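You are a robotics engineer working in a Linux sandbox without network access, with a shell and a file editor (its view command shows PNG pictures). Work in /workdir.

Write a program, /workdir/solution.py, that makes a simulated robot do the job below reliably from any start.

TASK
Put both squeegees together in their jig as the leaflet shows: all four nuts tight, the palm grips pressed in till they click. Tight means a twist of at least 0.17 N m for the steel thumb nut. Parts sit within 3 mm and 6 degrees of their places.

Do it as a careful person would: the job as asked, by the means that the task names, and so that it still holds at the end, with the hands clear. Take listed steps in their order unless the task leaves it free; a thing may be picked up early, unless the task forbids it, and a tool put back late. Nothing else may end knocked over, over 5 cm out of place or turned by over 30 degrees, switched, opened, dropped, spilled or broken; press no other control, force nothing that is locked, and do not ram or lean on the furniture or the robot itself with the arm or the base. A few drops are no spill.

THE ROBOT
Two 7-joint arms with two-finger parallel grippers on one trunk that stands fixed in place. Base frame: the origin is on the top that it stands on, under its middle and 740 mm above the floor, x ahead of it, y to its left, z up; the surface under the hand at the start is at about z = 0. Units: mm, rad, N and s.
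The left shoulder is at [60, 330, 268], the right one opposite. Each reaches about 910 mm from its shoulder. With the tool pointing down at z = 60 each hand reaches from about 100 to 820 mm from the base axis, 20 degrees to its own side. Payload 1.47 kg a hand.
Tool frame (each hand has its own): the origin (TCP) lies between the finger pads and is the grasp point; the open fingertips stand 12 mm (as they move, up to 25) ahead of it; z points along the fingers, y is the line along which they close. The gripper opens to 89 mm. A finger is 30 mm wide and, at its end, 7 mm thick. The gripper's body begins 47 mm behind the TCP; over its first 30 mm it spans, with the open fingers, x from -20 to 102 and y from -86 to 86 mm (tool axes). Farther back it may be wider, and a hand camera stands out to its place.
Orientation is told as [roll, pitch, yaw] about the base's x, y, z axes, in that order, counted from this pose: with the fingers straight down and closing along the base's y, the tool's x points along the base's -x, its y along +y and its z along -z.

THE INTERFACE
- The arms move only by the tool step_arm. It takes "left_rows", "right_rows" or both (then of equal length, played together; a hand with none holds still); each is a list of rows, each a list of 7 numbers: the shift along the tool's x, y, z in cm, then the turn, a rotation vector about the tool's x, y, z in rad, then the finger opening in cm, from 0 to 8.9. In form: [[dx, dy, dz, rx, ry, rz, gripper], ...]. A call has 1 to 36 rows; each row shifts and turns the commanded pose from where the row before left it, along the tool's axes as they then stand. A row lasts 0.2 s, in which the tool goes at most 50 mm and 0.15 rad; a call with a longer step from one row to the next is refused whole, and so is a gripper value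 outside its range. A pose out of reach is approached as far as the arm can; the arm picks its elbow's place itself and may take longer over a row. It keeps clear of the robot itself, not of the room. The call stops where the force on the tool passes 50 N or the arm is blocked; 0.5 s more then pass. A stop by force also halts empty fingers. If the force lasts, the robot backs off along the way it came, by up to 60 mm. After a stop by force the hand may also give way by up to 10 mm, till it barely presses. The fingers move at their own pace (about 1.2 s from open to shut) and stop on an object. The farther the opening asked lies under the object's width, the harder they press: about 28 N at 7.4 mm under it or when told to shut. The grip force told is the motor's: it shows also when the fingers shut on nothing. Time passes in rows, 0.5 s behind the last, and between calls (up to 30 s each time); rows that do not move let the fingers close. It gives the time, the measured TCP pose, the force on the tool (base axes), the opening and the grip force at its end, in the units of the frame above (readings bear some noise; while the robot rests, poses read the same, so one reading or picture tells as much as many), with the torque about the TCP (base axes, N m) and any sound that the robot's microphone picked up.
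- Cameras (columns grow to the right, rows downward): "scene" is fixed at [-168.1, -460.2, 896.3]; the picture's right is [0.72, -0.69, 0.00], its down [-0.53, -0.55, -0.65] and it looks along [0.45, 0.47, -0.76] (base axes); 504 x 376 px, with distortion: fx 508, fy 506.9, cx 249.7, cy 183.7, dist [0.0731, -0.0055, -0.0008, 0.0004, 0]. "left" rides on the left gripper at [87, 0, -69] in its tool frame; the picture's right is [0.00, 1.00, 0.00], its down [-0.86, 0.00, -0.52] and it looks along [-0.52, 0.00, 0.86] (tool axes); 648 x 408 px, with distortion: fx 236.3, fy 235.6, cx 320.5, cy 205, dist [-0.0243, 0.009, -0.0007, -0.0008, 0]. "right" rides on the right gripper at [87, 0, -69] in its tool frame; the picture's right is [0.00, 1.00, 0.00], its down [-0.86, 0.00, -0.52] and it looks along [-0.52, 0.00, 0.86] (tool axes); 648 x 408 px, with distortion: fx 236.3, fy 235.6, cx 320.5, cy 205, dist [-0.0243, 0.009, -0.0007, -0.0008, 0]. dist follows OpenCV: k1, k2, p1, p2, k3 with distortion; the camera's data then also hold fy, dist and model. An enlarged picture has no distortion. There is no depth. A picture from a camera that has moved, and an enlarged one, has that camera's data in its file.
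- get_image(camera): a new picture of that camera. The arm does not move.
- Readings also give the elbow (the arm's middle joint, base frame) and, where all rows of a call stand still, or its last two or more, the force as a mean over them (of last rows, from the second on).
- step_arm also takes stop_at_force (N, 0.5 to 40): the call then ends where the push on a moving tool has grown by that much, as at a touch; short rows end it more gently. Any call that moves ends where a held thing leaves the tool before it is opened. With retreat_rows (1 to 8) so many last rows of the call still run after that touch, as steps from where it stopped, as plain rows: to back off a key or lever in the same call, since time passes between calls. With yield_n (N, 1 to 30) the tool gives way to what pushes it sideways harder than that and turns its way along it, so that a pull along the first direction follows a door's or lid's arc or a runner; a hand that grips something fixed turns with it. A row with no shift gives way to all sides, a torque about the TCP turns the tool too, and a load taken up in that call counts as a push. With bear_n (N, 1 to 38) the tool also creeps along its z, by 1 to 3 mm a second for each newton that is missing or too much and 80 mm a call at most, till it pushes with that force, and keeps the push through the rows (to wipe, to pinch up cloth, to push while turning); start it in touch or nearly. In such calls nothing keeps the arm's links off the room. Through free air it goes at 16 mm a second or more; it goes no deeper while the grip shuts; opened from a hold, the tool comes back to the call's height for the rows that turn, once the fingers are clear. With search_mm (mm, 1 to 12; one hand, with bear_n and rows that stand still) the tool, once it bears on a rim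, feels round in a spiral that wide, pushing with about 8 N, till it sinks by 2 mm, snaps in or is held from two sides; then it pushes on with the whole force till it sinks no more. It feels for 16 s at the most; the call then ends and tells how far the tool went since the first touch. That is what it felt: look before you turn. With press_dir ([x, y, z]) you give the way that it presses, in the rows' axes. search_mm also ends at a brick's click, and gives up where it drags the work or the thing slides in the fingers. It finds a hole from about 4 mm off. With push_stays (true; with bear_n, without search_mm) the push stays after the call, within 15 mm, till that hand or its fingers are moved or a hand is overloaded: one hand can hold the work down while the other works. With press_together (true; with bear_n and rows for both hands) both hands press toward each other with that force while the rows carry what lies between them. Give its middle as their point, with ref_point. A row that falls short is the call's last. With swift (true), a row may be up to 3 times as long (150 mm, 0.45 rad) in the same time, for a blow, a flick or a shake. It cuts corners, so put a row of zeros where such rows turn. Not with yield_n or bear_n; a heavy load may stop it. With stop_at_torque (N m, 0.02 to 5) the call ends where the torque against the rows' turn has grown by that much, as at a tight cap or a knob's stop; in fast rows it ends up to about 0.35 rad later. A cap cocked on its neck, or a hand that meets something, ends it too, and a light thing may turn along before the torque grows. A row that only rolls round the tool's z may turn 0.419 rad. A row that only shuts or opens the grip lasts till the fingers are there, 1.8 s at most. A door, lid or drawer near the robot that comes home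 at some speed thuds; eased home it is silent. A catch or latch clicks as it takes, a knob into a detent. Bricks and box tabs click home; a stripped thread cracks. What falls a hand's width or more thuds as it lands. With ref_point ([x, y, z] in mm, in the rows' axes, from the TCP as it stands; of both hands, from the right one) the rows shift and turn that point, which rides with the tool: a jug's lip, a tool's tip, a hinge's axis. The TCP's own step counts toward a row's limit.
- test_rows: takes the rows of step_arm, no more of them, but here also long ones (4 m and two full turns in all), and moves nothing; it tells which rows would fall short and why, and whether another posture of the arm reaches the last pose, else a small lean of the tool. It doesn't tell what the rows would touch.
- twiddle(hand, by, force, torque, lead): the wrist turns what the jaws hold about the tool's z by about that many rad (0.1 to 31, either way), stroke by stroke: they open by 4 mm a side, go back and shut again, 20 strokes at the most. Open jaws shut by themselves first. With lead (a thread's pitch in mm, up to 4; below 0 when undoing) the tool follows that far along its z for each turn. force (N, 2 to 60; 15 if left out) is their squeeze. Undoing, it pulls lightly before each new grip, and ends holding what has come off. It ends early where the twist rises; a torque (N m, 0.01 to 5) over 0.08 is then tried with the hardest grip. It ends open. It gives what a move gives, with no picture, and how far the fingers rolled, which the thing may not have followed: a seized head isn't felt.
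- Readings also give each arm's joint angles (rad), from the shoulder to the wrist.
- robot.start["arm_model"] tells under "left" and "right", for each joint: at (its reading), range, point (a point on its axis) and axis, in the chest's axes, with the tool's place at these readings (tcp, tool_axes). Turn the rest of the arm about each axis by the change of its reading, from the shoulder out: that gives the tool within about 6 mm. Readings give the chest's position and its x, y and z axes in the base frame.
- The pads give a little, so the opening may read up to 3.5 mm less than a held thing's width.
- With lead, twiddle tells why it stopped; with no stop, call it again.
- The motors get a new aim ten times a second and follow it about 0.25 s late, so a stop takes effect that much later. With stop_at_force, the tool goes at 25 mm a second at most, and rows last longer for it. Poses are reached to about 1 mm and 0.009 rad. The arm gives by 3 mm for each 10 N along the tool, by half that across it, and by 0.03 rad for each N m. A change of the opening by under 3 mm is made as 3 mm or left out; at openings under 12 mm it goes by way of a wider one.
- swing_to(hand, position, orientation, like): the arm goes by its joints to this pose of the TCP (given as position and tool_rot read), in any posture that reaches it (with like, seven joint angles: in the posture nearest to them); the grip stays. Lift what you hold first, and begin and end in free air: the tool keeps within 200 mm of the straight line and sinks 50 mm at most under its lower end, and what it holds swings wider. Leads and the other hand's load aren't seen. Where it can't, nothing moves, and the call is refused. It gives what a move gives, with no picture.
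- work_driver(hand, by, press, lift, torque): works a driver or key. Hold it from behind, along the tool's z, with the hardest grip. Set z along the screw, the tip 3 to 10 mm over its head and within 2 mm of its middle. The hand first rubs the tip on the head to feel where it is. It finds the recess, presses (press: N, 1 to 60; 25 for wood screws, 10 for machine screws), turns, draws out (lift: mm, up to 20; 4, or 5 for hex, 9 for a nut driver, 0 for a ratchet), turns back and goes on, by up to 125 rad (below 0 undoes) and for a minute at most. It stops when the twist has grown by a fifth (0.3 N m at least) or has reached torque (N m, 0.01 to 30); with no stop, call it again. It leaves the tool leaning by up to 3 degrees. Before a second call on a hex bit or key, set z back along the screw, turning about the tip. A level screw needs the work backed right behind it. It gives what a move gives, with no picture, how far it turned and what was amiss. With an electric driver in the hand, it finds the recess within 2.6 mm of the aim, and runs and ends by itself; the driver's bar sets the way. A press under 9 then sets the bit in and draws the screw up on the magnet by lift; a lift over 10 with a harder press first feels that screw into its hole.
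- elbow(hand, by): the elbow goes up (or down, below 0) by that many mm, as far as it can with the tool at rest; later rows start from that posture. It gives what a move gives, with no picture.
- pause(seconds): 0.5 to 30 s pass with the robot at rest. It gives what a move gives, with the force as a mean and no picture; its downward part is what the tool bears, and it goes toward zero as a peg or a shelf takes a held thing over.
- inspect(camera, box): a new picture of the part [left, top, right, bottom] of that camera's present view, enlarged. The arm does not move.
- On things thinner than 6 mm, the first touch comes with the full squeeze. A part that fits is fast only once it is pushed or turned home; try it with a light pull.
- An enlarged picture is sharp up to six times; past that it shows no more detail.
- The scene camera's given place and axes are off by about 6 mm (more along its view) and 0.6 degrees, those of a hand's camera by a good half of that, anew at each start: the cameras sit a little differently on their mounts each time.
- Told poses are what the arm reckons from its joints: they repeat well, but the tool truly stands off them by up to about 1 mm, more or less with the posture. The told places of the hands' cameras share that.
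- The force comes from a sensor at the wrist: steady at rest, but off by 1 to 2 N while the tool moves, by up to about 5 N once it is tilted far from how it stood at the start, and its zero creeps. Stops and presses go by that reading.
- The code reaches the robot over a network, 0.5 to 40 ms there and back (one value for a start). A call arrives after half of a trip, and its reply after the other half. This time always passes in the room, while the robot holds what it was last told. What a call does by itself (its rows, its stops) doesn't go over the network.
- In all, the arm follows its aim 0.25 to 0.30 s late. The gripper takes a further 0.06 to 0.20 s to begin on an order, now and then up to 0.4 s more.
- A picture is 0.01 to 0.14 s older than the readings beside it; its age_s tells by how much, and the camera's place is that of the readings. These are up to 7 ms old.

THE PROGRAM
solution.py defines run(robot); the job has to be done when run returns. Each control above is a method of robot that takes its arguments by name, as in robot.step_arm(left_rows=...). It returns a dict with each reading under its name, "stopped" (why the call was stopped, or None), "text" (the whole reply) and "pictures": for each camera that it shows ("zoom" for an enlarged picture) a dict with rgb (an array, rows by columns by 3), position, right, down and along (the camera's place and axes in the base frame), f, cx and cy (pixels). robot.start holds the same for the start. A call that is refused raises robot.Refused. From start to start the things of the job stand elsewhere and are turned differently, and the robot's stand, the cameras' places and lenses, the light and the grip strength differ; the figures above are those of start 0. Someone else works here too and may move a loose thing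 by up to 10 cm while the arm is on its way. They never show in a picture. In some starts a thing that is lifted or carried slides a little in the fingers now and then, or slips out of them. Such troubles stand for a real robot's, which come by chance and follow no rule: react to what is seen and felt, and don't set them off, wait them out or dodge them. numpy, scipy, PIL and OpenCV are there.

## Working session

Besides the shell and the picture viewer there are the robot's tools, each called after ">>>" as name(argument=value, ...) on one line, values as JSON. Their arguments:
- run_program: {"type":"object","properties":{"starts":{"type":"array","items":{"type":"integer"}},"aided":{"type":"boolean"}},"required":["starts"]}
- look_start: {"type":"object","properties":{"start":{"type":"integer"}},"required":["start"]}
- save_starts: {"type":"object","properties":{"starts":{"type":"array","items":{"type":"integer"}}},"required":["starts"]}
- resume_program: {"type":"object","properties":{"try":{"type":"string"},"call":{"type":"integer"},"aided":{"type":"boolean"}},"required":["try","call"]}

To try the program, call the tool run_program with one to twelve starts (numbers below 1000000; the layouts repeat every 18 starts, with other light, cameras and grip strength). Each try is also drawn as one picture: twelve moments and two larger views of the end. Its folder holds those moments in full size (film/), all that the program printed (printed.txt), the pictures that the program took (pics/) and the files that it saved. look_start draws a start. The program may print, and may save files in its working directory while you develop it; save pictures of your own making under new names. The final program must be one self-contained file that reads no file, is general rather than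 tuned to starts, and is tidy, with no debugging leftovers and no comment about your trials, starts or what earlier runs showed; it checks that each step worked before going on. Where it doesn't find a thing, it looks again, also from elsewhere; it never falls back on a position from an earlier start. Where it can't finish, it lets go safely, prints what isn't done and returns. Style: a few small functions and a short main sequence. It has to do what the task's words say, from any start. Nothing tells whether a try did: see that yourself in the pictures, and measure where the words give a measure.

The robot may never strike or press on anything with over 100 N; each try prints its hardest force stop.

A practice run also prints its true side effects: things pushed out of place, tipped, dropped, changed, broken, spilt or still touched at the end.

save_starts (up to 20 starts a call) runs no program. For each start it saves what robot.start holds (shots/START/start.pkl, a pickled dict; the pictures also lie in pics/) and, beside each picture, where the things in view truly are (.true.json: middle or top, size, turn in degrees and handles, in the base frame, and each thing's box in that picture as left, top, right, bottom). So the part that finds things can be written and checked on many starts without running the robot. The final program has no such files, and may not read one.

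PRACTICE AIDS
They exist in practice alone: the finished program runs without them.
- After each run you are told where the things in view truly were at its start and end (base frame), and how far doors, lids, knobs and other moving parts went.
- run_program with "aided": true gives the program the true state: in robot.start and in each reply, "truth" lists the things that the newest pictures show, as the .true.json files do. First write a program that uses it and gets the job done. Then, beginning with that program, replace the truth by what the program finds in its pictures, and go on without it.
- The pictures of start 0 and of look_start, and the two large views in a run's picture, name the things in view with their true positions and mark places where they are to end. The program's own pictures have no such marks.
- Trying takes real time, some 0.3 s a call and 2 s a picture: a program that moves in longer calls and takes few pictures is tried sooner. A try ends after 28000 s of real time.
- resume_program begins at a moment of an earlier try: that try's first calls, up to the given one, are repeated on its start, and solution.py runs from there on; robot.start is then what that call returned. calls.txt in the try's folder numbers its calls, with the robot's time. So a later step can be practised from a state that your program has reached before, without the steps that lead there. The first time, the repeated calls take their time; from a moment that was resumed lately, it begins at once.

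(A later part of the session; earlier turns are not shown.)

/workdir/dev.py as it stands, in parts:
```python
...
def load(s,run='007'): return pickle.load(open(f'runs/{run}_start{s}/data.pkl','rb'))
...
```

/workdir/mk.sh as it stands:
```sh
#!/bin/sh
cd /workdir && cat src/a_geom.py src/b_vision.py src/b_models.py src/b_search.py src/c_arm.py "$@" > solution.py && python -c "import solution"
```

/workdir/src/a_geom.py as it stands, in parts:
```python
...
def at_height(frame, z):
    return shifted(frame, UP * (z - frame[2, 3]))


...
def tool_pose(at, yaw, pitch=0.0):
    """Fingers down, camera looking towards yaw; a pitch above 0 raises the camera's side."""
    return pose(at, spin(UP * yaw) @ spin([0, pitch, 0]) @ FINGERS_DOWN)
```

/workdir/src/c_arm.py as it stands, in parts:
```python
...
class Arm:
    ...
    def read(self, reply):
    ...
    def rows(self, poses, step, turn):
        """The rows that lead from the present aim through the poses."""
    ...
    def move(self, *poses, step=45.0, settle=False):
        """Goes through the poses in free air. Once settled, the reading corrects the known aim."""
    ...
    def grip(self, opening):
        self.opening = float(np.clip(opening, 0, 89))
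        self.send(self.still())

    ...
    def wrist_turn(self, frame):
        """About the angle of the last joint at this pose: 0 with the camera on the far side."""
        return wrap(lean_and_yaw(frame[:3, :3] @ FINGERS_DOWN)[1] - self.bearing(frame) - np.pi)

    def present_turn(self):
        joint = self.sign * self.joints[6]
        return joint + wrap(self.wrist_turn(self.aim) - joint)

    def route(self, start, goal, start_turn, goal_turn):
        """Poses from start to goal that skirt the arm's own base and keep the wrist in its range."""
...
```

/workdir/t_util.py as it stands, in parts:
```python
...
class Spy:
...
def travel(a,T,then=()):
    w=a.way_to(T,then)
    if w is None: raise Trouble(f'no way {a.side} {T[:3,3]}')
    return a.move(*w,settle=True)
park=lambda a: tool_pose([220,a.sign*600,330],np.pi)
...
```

```bash
cd /workdir && cat t_mech.py t_mech2.py dev.py ts.py ti.py
```

```text
def pick(a,kind,frame,dest):
    best=min((0,np.pi),key=lambda f:max(abs(a.wrist_turn(grasp_pose(kind,frame,f))),abs(a.wrist_turn(grasp_pose(kind,dest,f)))))
    yaw=lean_and_yaw(frame)[1]+best
    a.grip(kind.hold[2]+22)
    frame=examine(a,kind,frame,[yaw-0.5,yaw+0.5],tag='pick')
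    if kind is NUT: frame=flat(frame[:3,3],yaw-best)
    G=grasp_pose(kind,frame,best)
    travel(a,shifted(G,UP*50)); a.move(shifted(G,UP*12)); a.lower(12,6,4); state(a,'down')
    a.grip(0); state(a,'shut'); held=inv(a.tool)@frame
    a.move(at_height(a.aim,130),settle=True); state(a,'lifted')
    v=a.view(kind.corners(a.tool@held,8)); fr,sc=fit(kind.shape,v.tool@held,[v],3,(1,0.02)); save(v,[(kind.shape,fr)],'held')
    if kind is NUT: fr=pose(fr[:3,3],(v.tool@held)[:3,:3])
    print('  in hand moved',delta(inv(v.tool@held)@fr),round(sc,2))
    return inv(v.tool)@fr
def hover(a,kind,held,base_kind,base,seat,lift,side,others=()):
    T=base@pose([0,side,lift])@seat@inv(held)
    travel(a,at_height(T,130)); a.move(T,settle=True); state(a,'hover')
    v=a.view(np.vstack([base_kind.corners(base,5),kind.corners(a.tool@held,5)]))
    if kind is not NUT:
        fr,sc=fit(kind.shape,v.tool@held,[v],3,(1,0.02)); print('  in hand moved',delta(inv(v.tool@held)@fr),round(sc,2)); held=inv(v.tool)@fr
    fr=v.tool@held
    b,sc=fit(base_kind.shape,base,[v],2,(0.3,0.002),[(kind.shape,fr),*others]); print('  base moved',delta(inv(base)@b),round(sc,2)); save(v,[(kind.shape,fr),(base_kind.shape,b),*others],'hover')
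    return held,b
def away(a): a.move(at_height(a.aim,200)); travel(a,park(a))
def push(a,holder,at,force):
    a.grip(0); T=pose(carry(holder,at)+UP*tip_reach(0),a.aim[:3,:3]); T=flat(T[:3,3],lean_and_yaw(T@pose(axes=FINGERS_DOWN))[1])@pose(axes=FINGERS_DOWN)
    a.move(shifted(T,UP*25),settle=True); a.lower(30,4); state(a,'push touch'); print('   height over expected',a.tool[2,3]-T[2,3])
    a.press(force,2); state(a,'pressed'); print('   height over expected',a.tool[2,3]-T[2,3]); a.move(shifted(a.aim,UP*40),settle=True)
def run(robot):
    spy=Spy(robot); L,R=Arm(spy,'left'),Arm(spy,'right')
    for a in(L,R): a.move(at_height(a.aim,340)); travel(a,park(a))
    for a in(L,R): do_calib(a,spy); away(a)
    jig=examine(R,JIG,true_frame(spy.find('squeegee jig')),[np.pi+0.3,np.pi+1.3],tag='jig')
    H=HOLDERS['short']; seat=pose([0,POCKET_Y['short'],JIG_TOP])
    held=pick(R,H,true_frame(spy.find('short squeegee holder')),jig@seat)
    held,jig=hover(R,H,held,JIG,jig,seat,50,0)
    G=jig@seat@inv(held); R.move(shifted(G,UP*12),settle=True); state(R,'above')
    R.lower(15); state(R,'touch'); print('  short of seat',(R.tool-G)[:3,3])
    R.grip(65); R.move(shifted(R.aim,UP*60))
    holder=examine(R,H,jig@seat,[np.pi+0.3,np.pi+1.3],tag='holder'); print('  vs seat',delta(inv(jig@seat)@holder), spy.find('short squeegee holder'))
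    away(R); others=[]
    for a,K,name,seat in((L,RUBBERS['short'],'orange squeegee rubber',pose([0,STUD_Y-9,LIP])),(R,STRIPS['short'],'short clamp strip',pose([0,STUD_Y,LIP+9]))):
        held=pick(a,K,true_frame(spy.find(name)),holder@seat)
        held,holder=hover(a,K,held,H,holder,seat,45,-45,others)
        G=holder@seat@inv(held); up=STUD_TIP-seat[2,3]
        if a is R: G=shifted(G,[1.8,1.0,0])
        a.move(shifted(G,UP*45)); a.home_in(shifted(G,UP*(up+3))); print('   off',(a.tool-G)[:3,3])
        a.lower(up+6); state(a,'touch'); print('  short of seat',(a.tool-G)[:3,3])
        if a.tool[2,3]-G[2,3]>up-3:
            a.press(10,1,search_mm=4); state(a,'searched'); print('  short of seat',(a.tool-G)[:3,3])
            if a.tool[2,3]-G[2,3]>up-3: raise Trouble('not in')
        a.move(shifted(a.aim,UP*1)); a.grip(K.hold[2]+6); state(a,'open'); a.move(shifted(a.aim,UP*40))
        push(a,holder,[0,STUD_Y,seat[2,3]+K.size[2]],10)
        fr=examine(a,K,holder@seat,[np.pi+0.3*-a.sign,np.pi+1.3*-a.sign],play=(3,0.03),others=[(H.shape,holder)],tag='placed'); print('  vs seat',delta(inv(holder@seat)@fr), spy.find(name))
        others.append((K.shape,fr)); away(a)
    a=R
    for x,near in((42,(250,-360)),(-42,(163,-373))):
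        print('CALL',spy.n)
        seat=pose([x,STUD_Y,LIP+17]); t=spy.find('steel thumb nut',near); f=flat(true_frame(t)[:3,3],-np.pi/2)
        held=pick(a,NUT,f,holder@seat)
        held,holder=hover(a,NUT,held,H,holder,seat,25,-30,others)
        G=holder@seat@inv(held); up=STUD_TIP-seat[2,3]
        a.move(shifted(G,UP*25)); a.home_in(shifted(G,UP*(up+3))); state(a,'above')
        a.lower(up+6,4); state(a,'touch'); print('  short of seat',(a.tool-G)[:3,3]); print('CALL',spy.n)
        for k in range(5):
            r=a.read(spy.twiddle(hand=a.side,by=31,lead=1.0,torque=0.25)); state(a,'twiddled'); print('  short of seat',(a.tool-G)[:3,3],r['t'])
            if 'twist' in r['text'] or r['stopped']: break
        a.aim=a.tool; a.opening=a.width; a.move(shifted(a.aim,UP*60),settle=True)
        fr=examine(a,NUT,holder@seat,[np.pi+0.3,np.pi+1.3],play=(3,0.03),others=[(H.shape,holder)],tag='nut'); print('  vs seat',delta(inv(holder@seat)@fr), spy.find('steel thumb nut',fr[:2,3]))
    K=PALM_GRIP; seat=pose([0,SOCKET_Y,BLOCK]); print('CALL',spy.n)
    held=pick(a,K,true_frame(spy.find('palm grip',(250,-245))),holder@seat)
    held,holder=hover(a,K,held,H,holder,seat,30,40,others)
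    G=holder@seat@inv(held)
    a.move(shifted(G,UP*30)); a.home_in(shifted(G,UP*10)); state(a,'above')
    a.lower(20); state(a,'touch'); print('  short of seat',(a.tool-G)[:3,3])
    a.grip(K.hold[2]+8); state(a,'open'); a.move(shifted(a.aim,UP*40))
    fr=examine(a,K,holder@seat,[np.pi+0.3,np.pi+1.3],play=(3,0.03),tag='grip'); print('  vs seat',delta(inv(holder@seat)@fr), spy.find('palm grip',fr[:2,3]))
    travel(a,shifted(G,UP*50))
    push(a,holder,[0,SOCKET_Y,BLOCK+16],38)
    fr=examine(a,K,holder@seat,[np.pi+0.3,np.pi+1.3],play=(3,0.03),tag='grip'); print('  vs seat',delta(inv(holder@seat)@fr), spy.find('palm grip',fr[:2,3]))
    away(a)

def pick(a,kind,frame,dest):
    best=min((0,np.pi),key=lambda f:max(abs(a.wrist_turn(grasp_pose(kind,frame,f))),abs(a.wrist_turn(grasp_pose(kind,dest,f)))))
    yaw=lean_and_yaw(frame)[1]+best
    a.grip(kind.hold[2]+22)
    frame=examine(a,kind,frame,[yaw-0.5,yaw+0.5],tag='pick')
    if kind is NUT: frame=flat(frame[:3,3],yaw-best)
    G=grasp_pose(kind,frame,best)
    travel(a,shifted(G,UP*50)); a.move(shifted(G,UP*12)); a.lower(12,6,4); state(a,'down')
    a.grip(0); state(a,'shut'); held=inv(a.tool)@frame
    a.move(at_height(a.aim,130),settle=True); state(a,'lifted')
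    v=a.view(kind.corners(a.tool@held,8)); fr,sc=fit(kind.shape,v.tool@held,[v],3,(1,0.02)); save(v,[(kind.shape,fr)],'held')
    if kind is NUT: fr=pose(fr[:3,3],(v.tool@held)[:3,:3])
    print('  in hand moved',delta(inv(v.tool@held)@fr),round(sc,2))
    return inv(v.tool)@fr
def hover(a,kind,held,base_kind,base,seat,lift,side,others=()):
    T=base@pose([0,side,lift])@seat@inv(held)
    travel(a,at_height(T,130)); a.move(T,settle=True); state(a,'hover')
    v=a.view(np.vstack([base_kind.corners(base,5),kind.corners(a.tool@held,5)]))
    if kind is not NUT:
        fr,sc=fit(kind.shape,v.tool@held,[v],3,(1,0.02)); print('  in hand moved',delta(inv(v.tool@held)@fr),round(sc,2)); held=inv(v.tool)@fr
    fr=v.tool@held
    b,sc=fit(base_kind.shape,base,[v],2,(0.3,0.002),[(kind.shape,fr),*others]); print('  base moved',delta(inv(base)@b),round(sc,2)); save(v,[(kind.shape,fr),(base_kind.shape,b),*others],'hover')
    return held,b
def away(a): a.move(at_height(a.aim,200)); travel(a,park(a))
def push(a,holder,at,force):
    a.grip(0); T=pose(carry(holder,at)+UP*tip_reach(0),a.aim[:3,:3]); T=flat(T[:3,3],lean_and_yaw(T@pose(axes=FINGERS_DOWN))[1])@pose(axes=FINGERS_DOWN)
    a.move(shifted(T,UP*25),settle=True); a.lower(30,4); state(a,'push touch'); print('   height over expected',a.tool[2,3]-T[2,3])
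    a.press(force,2); state(a,'pressed'); print('   height over expected',a.tool[2,3]-T[2,3]); a.move(shifted(a.aim,UP*40),settle=True)
def run(robot):
    print(list(robot.start), time.time())
    st=pickle.load(open('/workdir/runs/008_start14/state.pkl','rb'))
    robot.start={**st['start'],**{k:v for k,v in robot.start.items() if k not in('pictures','truth')}}
    spy=Spy(robot); spy.truth=st['truth']; L,R=Arm(spy,'left'),Arm(spy,'right')
    for a in (L,R):
        a.told_mount=inv(Arm(type('r',(),dict(start=st['start'])),a.side).tool)@camera_frame(a.lens); a.mount_error=st['err'][a.side]
    a=R; H=HOLDERS['short']; holder=flat([316.8,-19.9,18],-np.pi/2); others=[]
    K=PALM_GRIP; seat=pose([0,SOCKET_Y,BLOCK]); print('CALL',spy.n)
    held=pick(a,K,true_frame(spy.find('palm grip',(250,-245))),holder@seat)
    held,holder=hover(a,K,held,H,holder,seat,30,40,others)
    G=holder@seat@inv(held)
    a.move(shifted(G,UP*30)); a.home_in(shifted(G,UP*10)); state(a,'above')
    a.lower(20); state(a,'touch'); print('  short of seat',(a.tool-G)[:3,3])
    a.press(10,1,search_mm=3); state(a,'searched'); print('  short of seat',(a.tool-G)[:3,3])
    a.grip(K.hold[2]+8); state(a,'open'); a.move(shifted(a.aim,UP*40))
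    fr=examine(a,K,holder@seat,[np.pi+0.3,np.pi+1.3],play=(3,0.03),tag='grip'); print('  vs seat',delta(inv(holder@seat)@fr), spy.find('palm grip',fr[:2,3]))
    travel(a,shifted(G,UP*50))
    push(a,holder,[0,SOCKET_Y,BLOCK+16],38)
    fr=examine(a,K,holder@seat,[np.pi+0.3,np.pi+1.3],play=(3,0.03),tag='grip'); print('  vs seat',delta(inv(holder@seat)@fr), spy.find('palm grip',fr[:2,3]))
    print(time.time())
    # measure the twist that the nut holds
    N=tool_pose([293.4,-61.8,42+6.5+tip_reach(23)],np.pi/2); a.grip(36); travel(a,shifted(N,UP*40)); a.home_in(shifted(N,UP*20)); a.lower(20); a.grip(0); state(a,'nut held')
    for k in range(10):
        a.move(a.aim@pose(axes=spin([0,0,0.01])),settle=False); a.send(a.still(3)); print('   turn',k,a.torque,lean_and_yaw(a.tool@pose(axes=FINGERS_DOWN))[1])
        if abs(a.torque[2])>0.35: break
    a.grip(36); a.move(shifted(a.aim,UP*60),settle=True)
    t=time.time(); a.move(shifted(a.aim,-UP*40),settle=True); a.lower(20); r=a.read(spy.twiddle(hand='right',by=3,lead=1.0,torque=0.28)); print(time.time()-t, r['t'], r['stopped'], list(r))
    a.aim=a.tool; a.opening=a.width; away(a)
import pickle,glob
for f in ('a_geom','b_vision','b_models','b_search','c_arm'): exec(open(f'/workdir/src/{f}.py').read())
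np.set_printoptions(precision=2,suppress=True,linewidth=170)
def mkview(e,err=np.eye(4)):
    tool=camera_frame(e['pic'])@inv(e['mount'])
    return View(e['pic'],err,tool,[(finger_shape(e['width']),tool)])
def overlay(view,items,scale=1):
    im=cv2.resize(view.rgb[:,:,::-1].copy(),None,fx=scale,fy=scale,interpolation=cv2.INTER_CUBIC)
    for shape,frame in items:
        p,t,w=shape.seen_from(carry(inv(frame),view.camera[:3,3])); p=carry(frame,p); ok=view.shows(p)
        for u,v in (view.project(p[ok])+0.5)*scale-0.5: cv2.circle(im,(int(u*16),int(v*16)),12,(0,0,255),-1,cv2.LINE_AA,4)
    return im
def montage(ims,cols,name='v/m1.png'):
    H=max(i.shape[0] for i in ims); W=max(i.shape[1] for i in ims); M=np.zeros(((len(ims)+cols-1)//cols*H,cols*W,3),np.uint8)
    for k,i in enumerate(ims): M[k//cols*H:k//cols*H+i.shape[0],k%cols*W:k%cols*W+i.shape[1]]=i
    cv2.imwrite(name,M)
def true_frame(t):
    return flat([*t['centre'][:2],t['foot_top_z'][0]],np.radians(t['yaw']))
def show(T):
    l,y=lean_and_yaw(T[:3,:3]); return f"{T[:3,3]} yaw {np.degrees(y):.2f} lean {np.degrees(l[:2])}"
def calibrate_dev(shape,frame,views,verbose=False):
    err=np.eye(4)
    own=[fit(shape,frame,[v],reach=12,play=(6,0.01))[0] for v in views]
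    from scipy.optimize import least_squares
    corners=np.array(list(itertools.product(*shape.boxes[0].T)))
    def res(x):
        E=pose(x[:3],spin(x[3:6])); T=nudged(frame,np.r_[x[6:8],0,0,0,x[8]])
        return np.r_[np.concatenate([(carry(v.told@E@inv(v.camera)@o,corners)-carry(T,corners)).ravel() for v,o in zip(views,own)]),x[3:6]*200]
    x=least_squares(res,np.zeros(9),loss='soft_l1',x_scale=[1,1,1,.01,.01,.01,1,1,.01]).x
    err=pose(x[:3],spin(x[3:6])); frame=nudged(frame,np.r_[x[6:8],0,0,0,x[8]])
    if verbose: print('  coarse',x[:3],np.degrees(x[3:6]))
    for width in (2,1.5,1,0.7,0.5,0.4,0.3,0.3):
        for v in views: v.camera=v.told@err
        points,slopes,weights,strength,owner=gather(shape,frame,views,2*width+1,())
        offset,clear=crests(strength,2*width+1,width)
        cams=np.array([v.camera for v in views])[owner]; across=slopes[:,:3]
        Jc=-np.hstack([np.einsum('ni,nij->nj',a,cams[:,:3,:3]) for a in(across,np.cross(points-cams[:,:3,3],across))])
        J=np.hstack([Jc,slopes]); trust=weights*clear/(1+(offset/width)**2)**2
        K=np.diag(np.array([4,4,4,.005,.005,.005,30,30,0.003,.00002,.00002,1])**-2.)*4
        step=np.linalg.solve((J.T*trust)@J+K,J.T@(trust*offset)-K@np.r_[err[:3,3],turn_of(err),np.zeros(6)])
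        err=err@pose(step[:3],spin(step[3:6])); frame=nudged(frame,step[6:])
    for v in views: v.camera=v.told@err
    return err,frame
def load(s,run='007'): return pickle.load(open(f'runs/{run}_start{s}/data.pkl','rb'))
def calibs(D,verbose=False):
    out={}
    for side in('left','right'):
        es=[e for e in D['data'] if e['side']==side and e['tag'].startswith('calib')]
        t=[t for t in D['truth'] if t['name']==es[0]['tag'][6:]][0]
        shape=plate_shape(t['size'][0],48,9,9); views=[mkview(e) for e in es]
        err,frame=calibrate_dev(shape,true_frame(t),views,verbose); out[side]=err
        if verbose:
            print(side,err[:3,3],np.degrees(turn_of(err)),'part',show(frame),t['centre'])
            for v in views:
                T,sc=fit(shape,frame,[v],reach=1,play=(3,0.02)); d=inv(frame)@T; print('     ',d[:3,3],np.degrees(turn_of(d)),round(sc,2))
    return out

def kind_for(name):
    size='long' if 'long' in name or 'green' in name else 'short'
    for key,K in (('holder',HOLDERS),('strip',STRIPS),('rubber',RUBBERS)):
        if key in name: return K[size]
    return {'squeegee jig':JIG,'steel thumb nut':NUT,'palm grip':PALM_GRIP}.get(name)
from dev import *
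import time
errs=pickle.load(open('errs007.pkl','rb'))
for s in (2,8,12,13,15,17):
    D=load(s); t0=time.time(); vs=[mkview(e,errs[s][e['side']]) for e in D['data'] if e['tag']=='survey']
    found=search(vs,KINDS,(300,0),900); leaf=search(vs,[LEAFLET],(300,0),900,0)
    print('start',s,round(time.time()-t0,1),'s'); used=set(); out=[]
    for t in D['truth']:
        k=kind_for(t['name'])
        if t['name']=='leaflet': print('   leaf',t['centre'],t['yaw'],[(round(l.score,2),show(l.frame)[:36]) for l in leaf[:2]])
        if k is None: continue
        m=[f for f in found if f.kind is k and np.hypot(*(f.frame[:2,3]-t['centre'][:2]))<22]
        used|=set(m); m=m[0] if m else None
        out.append(f"{k.name[:9]} "+('MISSED' if m is None else f"{m.score:.2f}/{np.hypot(*(m.frame[:2,3]-t['centre'][:2])):.0f}mm"+('' if k is NUT else f"/{abs(np.degrees(wrap(2*(lean_and_yaw(m.frame)[1]-np.radians(t['yaw'])))/2)):.0f}d")))
    print('  ','; '.join(out))
    print('   false:','; '.join(f"{f.kind.name[:9]} {f.score:.2f} {f.frame[:2,3].round().astype(int)}{'c' if any(u.covers(f) for u in used) else ''}" for f in [f for f in found if f not in used][:14]))
from dev import *
import time,sys
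errs=pickle.load(open('errs007.pkl','rb')); rng=np.random.default_rng(int(sys.argv[1]))
for s in errs:
    D=load(s); groups={}
    for e in D['data']:
        if e['tag'].startswith('close'): groups.setdefault((e['tag'],tuple(e['thing']['centre'])),[]).append(e)
    for es in groups.values():
        t=es[0]['thing']; K=kind_for(t['name']); vs=[mkview(e,errs[s][e['side']]) for e in es]
        c=np.array(t['centre'])+np.r_[rng.uniform(-4,4,2),0]; rough=flat([*c[:2],0 if K is JIG else 7],np.radians(t['yaw']+rng.uniform(-3,3))+np.pi*rng.integers(2))
        t0=time.time(); f,sc=identify(K,rough,vs); dt=time.time()-t0
        d=K.middle(f)-t['centre']; tilt=np.degrees(np.arccos(f[2,2])); dy=np.degrees(wrap(lean_and_yaw(f)[1]-np.radians(t['yaw'])))
        if K.reversible: dy=(dy+90)%180-90
        if K is NUT: dy=np.degrees(np.arctan2(f[1,2],f[0,2])) if tilt>45 else 0
        wrong=[]
        for W in KINDS[1:]:
            if W is not K and W.colour==K.colour and W.size[0]<=K.size[0]+70 and len(sys.argv)>2:
                r=rough@pose([(K.size[0]-W.size[0])/2,0,0]); wrong.append(f"{W.name[:7]} {identify(W,r,vs)[1]:.2f}")
        print(s,f"{K.name[:14]:14} n{len(vs)} sc {sc:.2f} d {np.round(d,1)} yaw {dy:.1f} tilt {tilt:.1f}/{t['tilt']} {dt:.1f}s",*wrong)
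```

```bash
cd /workdir && cat show_truth.py mont.py kin.py; python show_truth.py 0 2; ls shots shots/0 shots/0/pics runs runs/010_start14 | head -100; nproc; free -g
```

```text
import json,sys,glob,pickle
short={'green squeegee rubber':'green','leaflet':'leaf','long clamp strip':'Lstrip','long squeegee holder':'Lhold','orange squeegee rubber':'orange','palm grip':'grip','short clamp strip':'Sstrip','short squeegee holder':'Shold','squeegee jig':'jig','squeegees parts board':'board','steel thumb nut':'nut'}
for s in map(int,sys.argv[1:]):
    T={}
    for c in ('scene','left','right'):
        for t in json.load(open(f'shots/{s}/pics/000_{c}.true.json'))['things']:
            T[(t['name'],tuple(t['centre']))]=t
    st=pickle.load(open(f'shots/{s}/start.pkl','rb'))
    r=lambda v:[int(round(x)) for x in v]
    print('start',s,'L',r(st['left_position']),'R',r(st['right_position']),'cam',r(st['pictures']['scene']['position']))
    print('  '+'; '.join(f"{short.get(T[k]['name'],T[k]['name'])} {','.join(map(str,r(T[k]['centre'])))} y{T[k]['yaw']:.0f}"+(f" TILT{T[k]['tilt']}" if T[k]['tilt'] else '') for k in sorted(T)))
import cv2, numpy as np, sys
out,cols=sys.argv[1],int(sys.argv[2])
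I=[cv2.imread(f) for f in sys.argv[3:]]
H=max(i.shape[0] for i in I); W=max(i.shape[1] for i in I)
rows=(len(I)+cols-1)//cols
M=np.zeros((rows*H,cols*W,3),np.uint8)
for k,i in enumerate(I):
    M[k//cols*H:k//cols*H+i.shape[0],k%cols*W:k%cols*W+i.shape[1]]=i
    cv2.putText(M,sys.argv[3+k].split('/')[-1][:-4],(k%cols*W+4,k//cols*H+14),0,0.5,(0,255,255),1)
cv2.imwrite(out,M)
import numpy as np, pickle
from scipy.spatial.transform import Rotation as Rot
from base import down
st=pickle.load(open('shots/0/start.pkl','rb'))
class Arm:
    def __init__(s,h):
        m=st['arm_model'][h]; c=np.array(st['chest position'])
        s.q0=np.array(m['at']); s.lim=np.array(m['range']); s.P=np.array(m['point'])+c; s.A=np.array(m['axis']); s.tcp=np.array(m['tcp'])+c; s.R=np.array(m['tool_axes']).T
    def fk(s,q):
        Rs=Rot.from_rotvec(s.A*(q-s.q0)[:,None]).as_matrix()
        R=np.eye(3); t=np.zeros(3); P=[];A=[]
        for i in range(7):
            P.append(R@s.P[i]+t); A.append(R@s.A[i])
            t=t+R@(s.P[i]-Rs[i]@s.P[i]); R=R@Rs[i]
        return R@s.tcp+t,R@s.R,np.array(P),np.array(A)
    def ik(s,p,Rt,q,margin=0.03):
        q=q.copy()
        for it in range(80):
            x,R,P,A=s.fk(q)
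            e=np.r_[p-x,200*Rot.from_matrix(Rt@R.T).as_rotvec()]
            if np.linalg.norm(e)<0.3: return q
            J=np.vstack([np.cross(A,x-P).T,200*A.T])
            d=J.T@np.linalg.solve(J@J.T+100*np.eye(6),e)
            d*=min(1,0.4/np.abs(d).max())
            q=np.clip(q+d,s.lim[:,0]+margin,s.lim[:,1]-margin)
        return None
if __name__=='__main__':
    np.set_printoptions(precision=2,suppress=True,linewidth=150)
    for h in('left','right'):
        a=Arm(h); x,R,P,A=a.fk(np.zeros(7)); print(h,x,'\n',np.c_[P,A].round(1),'\n',R)
    a=Arm('left'); rng=np.random.default_rng(0)
    for tgt in ([242,372,60],[210,330,30]):
        sols=[]
        for k in range(150):
            q=a.ik(np.array(tgt,float),down(1.57),rng.uniform(a.lim[:,0],a.lim[:,1]))
            if q is not None: sols.append(q)
        sols.sort(key=lambda q:(q[5]))
        print(tgt,len(sols))
        for q in sols[::max(1,len(sols)//14)]: 
            x,R,P,A=a.fk(q); print(q,'elbow',P[3].round(),'wrist',P[4].round())
start 0 L [375, 114, 312] R [403, -228, 289] cam [-168, -460, 896]
  green 389,-315,20 y-90; leaf 662,-47,133 y-89; Lstrip 314,275,19 y-90; Lhold 513,352,25 y69; orange 389,275,20 y-90; grip 234,147,16 y144; grip 250,-245,16 y-90; Sstrip 314,-315,19 y-90; Shold 488,-315,25 y-90; jig 370,-20,12 y-90; board 380,-315,8 y-90; board 380,275,8 y-90; nut 151,229,9 y-22; nut 233,362,17 y-22; nut 243,-459,17 y104; nut 250,-360,17 y-90
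start 2 L [462, -38, 253] R [227, -694, 270] cam [-564, -1162, 463]
  green 389,-415,20 y-90; leaf 655,-120,133 y-90; Lstrip 314,175,19 y-90; Lhold 564,241,24 y121 TILT5; orange 389,175,20 y-90; grip 242,57,16 y8; grip 250,-345,16 y-90; Sstrip 314,-415,19 y-90; Shold 514,-542,25 y68; jig 370,-120,12 y-90; board 380,-415,8 y-90; board 380,175,8 y-90; nut 255,-426,17 y169; nut 266,-578,11 y0 TILT90
runs:
002_start0
003_start0
004_start0
005_start0
006_start0
006_start2
007_start12
007_start13
007_start15
007_start17
007_start2
007_start8
008_start14
009_start14
010_start14
011_start14
012_start14
013_start14

runs/010_start14:
calls.txt
film
film.png
o001_jig.png
o002_pick.png
o003_held.png
o004_hover.png
o005_holder.png
o006_pick.png
o007_held.png
o008_hover.png
o009_placed.png
o010_pick.png
o011_held.png
o012_hover.png
o013_placed.png
o014_pick.png
o015_held.png
o016_hover.png
o017_nut.png
pics
printed.txt
solution.py

shots:
0
1
10
11
12
13
14
15
16
17
2
3
4
5
6
7
8
9

shots/0:
pics
start.pkl

shots/0/pics:
000_left.json
000_left.png
000_left.true.json
000_right.json
000_right.png
000_right.true.json
000_scene.json
000_scene.png
000_scene.true.json
2
               total        used        free      shared  buff/cache   available
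Mem:               3           0           3           0           0           3
Swap:              0           0           0
```

View /workdir/start0/pics/000_scene.png

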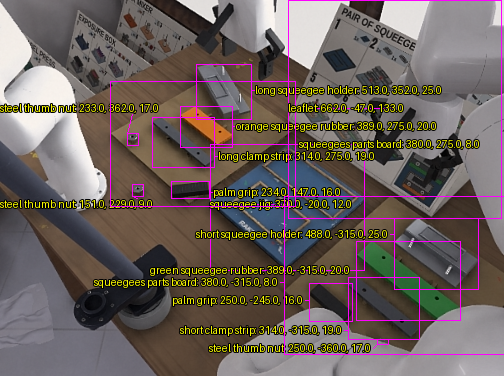

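```bash
cd /workdir && python show_truth.py $(seq 0 17) | sed 's/ y-90//g'; python - <<'E'
import json,pickle
T=json.load(open('/workdir/shots/2/pics/000_scene.true.json'))
print(T.keys()); 
for t in T['things']: print(t)
st=pickle.load(open('/workdir/shots/0/start.pkl','rb')); print(st['arm_model']['left'])
E
```

```text
start 0 L [375, 114, 312] R [403, -228, 289] cam [-168, -460, 896]
  green 389,-315,20; leaf 662,-47,133 y-89; Lstrip 314,275,19; Lhold 513,352,25 y69; orange 389,275,20; grip 234,147,16 y144; grip 250,-245,16; Sstrip 314,-315,19; Shold 488,-315,25; jig 370,-20,12; board 380,-315,8; board 380,275,8; nut 151,229,9 y-22; nut 233,362,17 y-22; nut 243,-459,17 y104; nut 250,-360,17
start 1 L [68, 730, 348] R [463, 18, 341] cam [58, 232, 1196]
  green 389,-115,20; leaf 660,181,133 y-91; Lstrip 314,475,19; Lhold 540,504,25 y-143; orange 389,475,20; grip 183,630,13 y166 TILT7; grip 261,-83,16 y66; Sstrip 314,-115,19; Shold 514,-215,25 y-2; jig 370,180,12; board 380,-115,8; nut 61,-202,9 y-43; nut 250,-160,17; nut 252,586,17 y-173; nut 263,441,17 y53
start 2 L [462, -38, 253] R [227, -694, 270] cam [-564, -1162, 463]
  green 389,-415,20; leaf 655,-120,133; Lstrip 314,175,19; Lhold 564,241,24 y121 TILT5; orange 389,175,20; grip 242,57,16 y8; grip 250,-345,16; Sstrip 314,-415,19; Shold 514,-542,25 y68; jig 370,-120,12; board 380,-415,8; board 380,175,8; nut 255,-426,17 y169; nut 266,-578,11 y0 TILT90
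start 3 L [463, -10, 261] R [109, -728, 345] cam [33, -169, 1170]
  green 389,-415,20; leaf 655,-120,133; Lstrip 306,170,19 y-91; Lhold 532,241,25 y24; orange 381,169,20 y-91; grip 177,92,8 y-85; grip 255,-365,16 y81; Sstrip 314,-415,19; Shold 541,-498,25 y-91; jig 370,-120,12; board 372,170,8 y-91; nut 206,169,17 y-64; nut 214,262,17 y85; nut 217,-517,17 y28; nut 272,-461,17 y177
start 4 L [449, 111, 254] R [553, -348, 256] cam [19, -70, 1131]
  green 389,-365,20; leaf 661,-69,133 y-91; Lstrip 314,225,19; Lhold 553,284,25 y-33 TILT4; orange 389,225,20; grip 204,168,15 y21 TILT10; grip 250,-295,16; Sstrip 314,-365,19; Shold 546,-443,25 y6; jig 370,-70,12; board 380,-365,8; board 380,225,8; nut 114,212,9 y-97; nut 232,342,17 y62; nut 234,-484,17 y-166; nut 260,-371,17 y-115
start 5 L [522, -26, 267] R [110, -727, 247] cam [14, -325, 1158]
  green 389,-415,20; leaf 655,-120,133; Lstrip 314,175,19; Lhold 487,175,25; orange 389,175,20; grip 183,88,13 y-11 TILT7; grip 261,-369,16 y-87; Sstrip 314,-415,19; Shold 501,-525,25 y90; jig 370,-120,12; board 380,175,8; nut 85,-498,9 y3; nut 126,190,9 y170; nut 176,205,9 y155; nut 250,-460,17
start 6 L [432, 166, 305] R [358, -160, 339] cam [-35, 150, 1118]
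  green 389,-315,20; leaf 655,-20,133; Lstrip 302,300,19 y-88; Lhold 475,305,25 y-88; orange 377,302,20 y-88; grip 215,200,16 y-3; grip 250,-245,16; Sstrip 314,-315,19; Shold 501,-398,25 y67; jig 370,-20,12; board 368,302,8 y-88; board 380,-315,8; nut 72,224,9 y167; nut 205,353,17 y-126; nut 217,-423,17 y-113; nut 247,-341,17 y-25
start 7 L [462, 18, 278] R [461, -356, 263] cam [-97, -242, 1109]
  green 339,-365,20; leaf 605,-70,133; Lstrip 264,225,19; Lhold 495,273,25 y-174; orange 339,225,20; grip 150,113,14 y120 TILT12; grip 203,-311,16 y101; Sstrip 264,-365,19; Shold 501,-415,25 y124; jig 320,-70,12; board 330,-365,8; board 330,225,8; nut 165,366,17; nut 176,290,17 y2; nut 216,-388,17 y49
start 8 L [382, 85, 346] R [352, -172, 329] cam [59, -942, 332]
  green 339,-365,20; leaf 605,-70,133; Lstrip 264,225,19; Lhold 438,225,25; orange 339,225,20; grip 200,-295,16; grip 242,369,16 y-178; Sstrip 264,-365,19; Shold 438,-365,25; jig 258,-74,12 y83; board 330,-365,8; board 330,225,8; nut 72,-431,9 y53; nut 210,-374,17 y51
start 9 L [383, 80, 308] R [374, -272, 349] cam [-33, -311, 1092]
  green 339,-365,20; leaf 610,-72,133 y-89; Lstrip 264,225,19; Lhold 488,244,25 y-35; orange 339,225,20; grip 156,106,16 y-18 TILT11; grip 215,-295,16 y-94; Sstrip 264,-365,19; Shold 467,-420,25 y23; jig 320,-70,12; board 330,-365,8; board 330,225,8; nut 112,203,9 y61; nut 195,361,17 y84; nut 200,-410,17
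start 10 L [461, 43, 245] R [364, -327, 309] cam [9, -111, 1144]
  green 389,-415,20; leaf 655,-120,133; Lstrip 314,175,19; Lhold 504,217,25 y73; orange 389,175,20; grip 185,106,12 y-119 TILT9; grip 246,-374,16 y-145; Sstrip 314,-415,19; Shold 515,-466,25 y34; jig 370,-120,12; board 380,-415,8; board 380,175,8; nut 149,209,9 y94; nut 162,-553,9 y-44; nut 213,182,17 y-122; nut 250,-460,17
start 11 L [462, -14, 333] R [223, -696, 255] cam [61, -167, 1209]
  green 389,-415,20; leaf 658,-124,133 y-91; Lstrip 314,175,19; Lhold 562,303,24 y134 TILT4; orange 389,175,20; grip 116,87,8 y118; grip 250,-345,16; Sstrip 314,-415,19; Shold 517,-499,25 y16; jig 370,-120,12; board 380,-415,8; board 380,175,8; nut 105,242,9 y-142; nut 121,192,9 y11; nut 142,-573,9 y-52; nut 250,-460,17
start 12 L [68, 730, 348] R [388, 51, 344] cam [-354, -323, 711]
  green 339,35,20; leaf 610,323,133 y-89; Lstrip 264,625,19; Lhold 513,731,24 y130 TILT4; orange 339,625,20; grip 71,540,8 y77; grip 202,80,16; Sstrip 264,35,19; Shold 451,-49,25 y116; jig 320,330,12; board 330,35,8; board 330,625,8; nut 24,731,9 y110; nut 99,689,9 y23; nut 113,-104,9 y90; nut 200,-10,17
start 13 L [366, 140, 307] R [397, -238, 313] cam [110, -172, 1144]
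  green 389,-315,20; leaf 659,-29,133; Lstrip 314,275,19; Lhold 541,345,25 y149; orange 389,275,20; grip 227,151,16 y-76; grip 250,-245,16; Sstrip 314,-315,19; Shold 538,-369,25 y126; jig 370,-20,12; board 380,-315,8; board 380,275,8; nut 128,-401,9 y-91; nut 137,387,9 y-105; nut 250,-360,17; nut 271,280,17 y-4
start 14 L [360, 154, 318] R [404, -226, 327] cam [107, -130, 1132]
  green 389,-315,20; leaf 655,-20,133; Lstrip 314,275,19; Lhold 502,332,25 y95; orange 389,275,20; grip 130,188,8 y-31; grip 250,-245,16; Sstrip 314,-315,19; Shold 488,-315,25; jig 370,-20,12; board 380,-315,8; board 380,275,8; nut 163,-373,9 y169; nut 174,315,9 y129; nut 186,253,9 y-80; nut 250,-360,17
start 15 L [463, 11, 258] R [426, -406, 307] cam [-1, -2, 1151]
  green 339,-365,20; leaf 608,-58,133 y-89; Lstrip 264,225,19; Lhold 438,225,25; orange 339,225,20; grip 156,106,15 y-105 TILT19; grip 200,-295,16; Sstrip 264,-365,19; Shold 448,-409,25 y-109; jig 320,-70,12; board 330,-365,8; board 330,225,8; nut 6,224,9 y9; nut 163,367,17 y61
start 16 L [68, 730, 300] R [456, 80, 270] cam [-176, -203, 904]
  green 389,-15,20; leaf 655,280,133; Lstrip 314,575,19; Lhold 494,628,25 y-103; orange 389,575,20; grip 243,461,16 y113; grip 250,55,16; Sstrip 314,-15,19; Shold 488,-85,25 y-74; jig 370,280,12; board 380,-15,8; nut 70,671,9 y6; nut 83,520,9 y-147; nut 116,-191,9 y-13; nut 250,-60,17
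start 17 L [363, 147, 325] R [405, -224, 299] cam [1, -197, 1143]
  green 389,-315,20; leaf 655,-20,133; Lstrip 314,275,19; Lhold 547,307,25 y-125 TILT6; orange 389,275,20; grip 110,171,8 y34; grip 250,-245,16; Sstrip 314,-315,19; Shold 489,-416,25 y-77; jig 290,-25,12 y0; board 380,-315,8; board 380,275,8; nut 231,270,17 y106; nut 250,-360,17; nut 255,374,17 y71
dict_keys(['time_s', 'things'])
{'name': 'squeegee jig', 'centre': [370.0, -120.0, 12.0], 'size': [230.0, 250.0, 23.0], 'yaw': -90.0, 'tilt': 0, 'foot_top_z': [0.0, 23.0], 'box': [208, 193, 287, 236]}
{'name': 'long squeegee holder', 'centre': [564.0, 241.0, 24.0], 'size': [200.0, 75.0, 34.0], 'yaw': 121.0, 'tilt': 5, 'foot_top_z': [0.0, 48.0], 'box': [204, 171, 230, 185]}
{'name': 'green squeegee rubber', 'centre': [389.0, -415.0, 20.0], 'size': [200.0, 48.0, 9.0], 'yaw': -90.0, 'tilt': 0, 'foot_top_z': [15.0, 24.0], 'box': [277, 220, 353, 249]}
{'name': 'long clamp strip', 'centre': [314.0, 175.0, 19.0], 'size': [200.0, 26.0, 8.0], 'yaw': -90.0, 'tilt': 0, 'foot_top_z': [15.0, 23.0], 'box': [133, 185, 162, 199]}
{'name': 'short squeegee holder', 'centre': [514.0, -542.0, 25.0], 'size': [140.0, 75.0, 34.0], 'yaw': 68.0, 'tilt': 0, 'foot_top_z': [8.0, 42.0], 'box': [357, 220, 417, 251]}
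{'name': 'orange squeegee rubber', 'centre': [389.0, 175.0, 20.0], 'size': [140.0, 48.0, 9.0], 'yaw': -90.0, 'tilt': 0, 'foot_top_z': [15.0, 24.0], 'box': [154, 184, 162, 189]}
{'name': 'short clamp strip', 'centre': [314.0, -415.0, 19.0], 'size': [140.0, 26.0, 8.0], 'yaw': -90.0, 'tilt': 0, 'foot_top_z': [15.0, 23.0], 'box': [268, 232, 320, 253]}
{'name': 'palm grip', 'centre': [242.0, 57.0, 16.0], 'size': [80.0, 26.0, 16.0], 'yaw': 8.0, 'tilt': 0, 'foot_top_z': [8.0, 24.0], 'box': [142, 201, 162, 213]}
{'name': 'steel thumb nut', 'centre': [255.0, -426.0, 17.0], 'size': [24.0, 24.0, 18.0], 'yaw': 169.0, 'tilt': 0, 'foot_top_z': [8.0, 26.0], 'box': [275, 245, 286, 255]}
{'name': 'steel thumb nut', 'centre': [266.0, -578.0, 11.0], 'size': [24.0, 24.0, 18.0], 'yaw': 0.0, 'tilt': 90, 'foot_top_z': [-3.0, 26.0], 'box': [331, 265, 344, 278]}
{'name': 'palm grip', 'centre': [250.0, -345.0, 16.0], 'size': [80.0, 26.0, 16.0], 'yaw': -90.0, 'tilt': 0, 'foot_top_z': [8.0, 24.0], 'box': [239, 233, 269, 250]}
{'name': 'leaflet', 'centre': [655.0, -120.0, 133.0], 'size': [420.0, 193.0, 265.0], 'yaw': -90.0, 'tilt': 0, 'foot_top_z': [0.0, 265.0], 'box': [228, 108, 365, 217]}
{'name': 'squeegees parts board', 'centre': [380.0, 175.0, 8.0], 'size': [300.0, 340.0, 15.0], 'yaw': -90.0, 'tilt': 0, 'foot_top_z': [0.0, 15.0], 'box': [110, 181, 239, 217]}
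{'name': 'squeegees parts board', 'centre': [380.0, -415.0, 8.0], 'size': [300.0, 340.0, 15.0], 'yaw': -90.0, 'tilt': 0, 'foot_top_z': [0.0, 15.0], 'box': [219, 211, 386, 283]}
{'at': [1.05889, -0.35901, -0.38362, 2.1314, -0.13579, 1.34687, -2.41309], 'range': [[-3.05433, 3.05433], [-2.02458, 2.05949], [-3.05433, 3.05433], [-0.05236, 3.15905], [-3.05433, 3.05433], [-1.65806, 3.10669], [-3.05433, 3.05433]], 'point': [[60.0, 330.0, 0.0], [60.0, 330.0, 0.0], [9.6, 419.8, 274.4], [49.0, 389.7, 291.5], [318.1, 164.0, 290.3], [318.1, 164.0, 290.3], [374.9, 113.4, 193.4]], 'axis': [[0.0, 0.0, -1.0], [0.8718, 0.4899, 0.0], [0.1721, -0.3063, -0.9362], [0.6367, 0.7598, -0.1315], [-0.7281, 0.6486, 0.2219], [0.6652, 0.7466, 0.0004], [-0.0004, -0.0002, 1.0]], 'slides': [False, False, False, False, False, False, False], 'tcp': [374.9, 113.5, 43.6], 'tool_axes': [[-1.0, -0.0007, -0.0004], [-0.0007, 1.0, 0.0002], [0.0004, 0.0002, -1.0]]}
```

```bash
cd /workdir && timeout 300 python kin.py | tail -36; grep -h -i "fall short" -r runs/00[2-6]*/printed.txt | cut -c1-330 | awk 'NR%25==1' | head -12
```

```text
[ 2.08  0.14 -2.39  2.72 -2.96 -0.53  1.1 ] elbow [ 91. 311. 564.] wrist [310. 407. 307.]
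[ 2.3   0.11 -2.58  2.71 -3.02 -0.53  1.18] elbow [ 88. 319. 564.] wrist [313. 401. 307.]
[ 0.49 -1.23 -1.13  3.13 -1.12  1.24 -1.1 ] elbow [-155.  498.  387.] wrist [174. 407. 307.]
[-2.62  1.3   1.97  3.12 -1.17  1.31 -1.07] elbow [-155.  510.  367.] wrist [175. 409. 307.]
[ 0.56 -1.38 -1.22  3.11 -1.21  1.39 -1.03] elbow [-155.  523.  340.] wrist [176. 411. 307.]
[-1.16 -1.83  1.38  3.09  1.4   1.84 -2.67] elbow [ -8.  48. 203.] wrist [208. 304. 307.]
[ 0.72 -1.95 -1.41  3.08 -1.44  1.96 -0.91] elbow [-111.  551.  166.] wrist [182. 419. 307.]
[ 0.73 -1.99 -1.42  3.08 -1.45  2.   -0.9 ] elbow [-106.  549.  155.] wrist [182. 419. 307.]
[ 0.73 -1.99 -1.42  3.08 -1.45  2.   -0.9 ] elbow [-106.  549.  155.] wrist [182. 419. 307.]
[ 0.73 -1.99 -1.42  3.08 -1.45  2.   -0.9 ] elbow [-106.  549.  155.] wrist [182. 419. 307.]
[ 1.95  2.03 -1.71  3.08  1.46  2.04 -2.7 ] elbow [ 11.  63. 145.] wrist [209. 303. 307.]
[-2.4   2.03  1.71  3.08 -1.46  2.04 -0.9 ] elbow [-102.  547.  145.] wrist [183. 419. 307.]
[-2.4   2.03  1.71  3.08 -1.46  2.04 -0.9 ] elbow [-102.  547.  145.] wrist [183. 419. 307.]
[210, 330, 30] 22
[-1.35  1.63  1.61  3.08  1.61 -1.63 -2.99] elbow [174. 605. 254.] wrist [198. 255. 277.]
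[-1.79 -1.63  1.53  3.08 -1.61 -1.63 -0.16] elbow [175.  55. 254.] wrist [198. 405. 277.]
[-1.79 -1.63  1.53  3.08 -1.61 -1.63 -0.16] elbow [175.  55. 254.] wrist [198. 405. 277.]
[-1.35  1.63  1.61  3.08  1.61 -1.63 -2.99] elbow [174. 605. 254.] wrist [198. 255. 277.]
[-1.35  1.63  1.61  3.08  1.61 -1.63 -2.99] elbow [174. 605. 254.] wrist [198. 255. 277.]
[-1.79 -1.63  1.53  3.08 -1.61 -1.63 -0.16] elbow [175.  55. 254.] wrist [198. 405. 277.]
[ 1.79 -1.63 -1.53  3.08  1.61 -1.63 -2.99] elbow [174. 605. 254.] wrist [198. 255. 277.]
[-1.79 -1.63  1.53  3.08 -1.61 -1.63 -0.16] elbow [175.  55. 254.] wrist [198. 405. 277.]
[-1.79 -1.63  1.53  3.08 -1.61 -1.63 -0.16] elbow [175.  55. 254.] wrist [198. 405. 277.]
[ 1.79 -1.63 -1.53  3.08  1.61 -1.63 -2.99] elbow [174. 605. 254.] wrist [198. 255. 277.]
[-1.79 -1.63  1.53  3.08 -1.61 -1.63 -0.16] elbow [175.  55. 254.] wrist [198. 405. 277.]
[-1.79 -1.57  1.51  3.08 -1.63 -1.57 -0.15] elbow [174.  55. 272.] wrist [198. 405. 277.]
[ 1.78 -1.51 -1.5   3.08  1.65 -1.52 -3.  ] elbow [172. 605. 289.] wrist [199. 255. 277.]
[ 1.78 -1.51 -1.5   3.08  1.65 -1.52 -3.  ] elbow [172. 605. 289.] wrist [199. 255. 277.]
[ 1.38  1.26 -1.72  3.07 -1.74 -1.27 -0.11] elbow [163.  68. 364.] wrist [201. 406. 277.]
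[-1.69 -0.91  1.31  3.04 -1.9  -0.94 -0.  ] elbow [137. 115. 459.] wrist [210. 406. 277.]
[ 1.63 -0.72 -1.24  3.02  2.03 -0.77  3.02] elbow [120. 507. 500.] wrist [219. 255. 277.]
[-2.01  0.2   2.19  2.88  2.73 -0.42  2.15] elbow [ 87. 373. 562.] wrist [274. 289. 277.]
[-1.01 -0.17  0.86  2.87 -2.82 -0.4   1.11] elbow [ 86. 296. 563.] wrist [278. 364. 277.]
[-0.6  -0.11  0.53  2.85 -2.99 -0.39  1.36] elbow [ 85. 315. 564.] wrist [284. 346. 277.]
[ 0.52 -0.11 -0.46  2.85  3.02 -0.39  1.74] elbow [ 85. 342. 565.] wrist [285. 317. 277.]
[ 0.49 -0.1  -0.44  2.85  3.02 -0.39  1.73] elbow [ 85. 341. 565.] wrist [285. 318. 277.]
({'stopped': None, 'text': 'right hand would fall short: row 2 (row 2: joint 1 at its end (1 is at the shoulder); short by 136.0 mm and 0.0 rad; no clear posture reaches the last pose from here)', 'right hand would fall short': 'row 2 (row 2: joint 1 at its end (1 is at the shoulder); short by 136.0 mm and 0.0 rad; no clear post
```

```bash
cd /workdir && cat > t_r12.py <<'E'
def run(robot):
    spy=Spy(robot); L,R=Arm(spy,'left'),Arm(spy,'right')
    for a in(L,R): a.move(at_height(a.aim,340)); travel(a,park(a))
    def probe(a,p,yaw):
        G=tool_pose(p,yaw); top=at_height(G,110); t=a.wrist_turn(top)
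        way=a.route(a.aim,top,a.present_turn(),t)
        r=robot.test_rows(**{f'{a.side}_rows':a.rows(way+[G],1000,1.5)})
        print(a.side,p,round(yaw,2),len(way),r['text'][:230].replace('\n',' / '))
    for x in (250,243,234,220,200):
        probe(L,[x,330,50],np.pi/2)
    probe(L,[234,330,50],-np.pi/2); probe(L,[243,372,72],np.pi)
    for p,y in (([234,330,50],np.pi/2),([234,330,50],-np.pi/2),([243,372,72],-np.pi/2),([243,288,72],-np.pi/2)): probe(R,p,y)
    L.move(at_height(L.aim,330)); travel(L,tool_pose([300,330,130],np.pi/2))
    for x in (260,250,243,234,224,210):
        L.move(tool_pose([x,330,110],np.pi/2),settle=True); r=spy.pause(seconds=0.5); print(x,L.tool[:3,3],r['left_elbow'],r['left_joint angles'],r['t']); L.aim=L.tool
    for k in range(3):
        r=L.read(spy.elbow(hand='left',by=-80)); print('elbow',r['left_elbow'],r['left_joint angles'])
        for x in (234,220): print('   ',x,robot.test_rows(left_rows=L.rows([tool_pose([x,330,110],np.pi/2),tool_pose([x,330,50],np.pi/2)],1000,1.5))['text'][:200])
    L.move(tool_pose([243,372,110],np.pi),settle=True); print(L.tool[:3,3],L.joints)
    L.grip(30); r=L.read(spy.twiddle(hand='left',by=5,lead=1.0,torque=0.25)); print(r['text'][-400:]); print(L.tool[:3,3],L.joints)
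E
./mk.sh t_util.py t_r12.py
```

```text
(no output)
```

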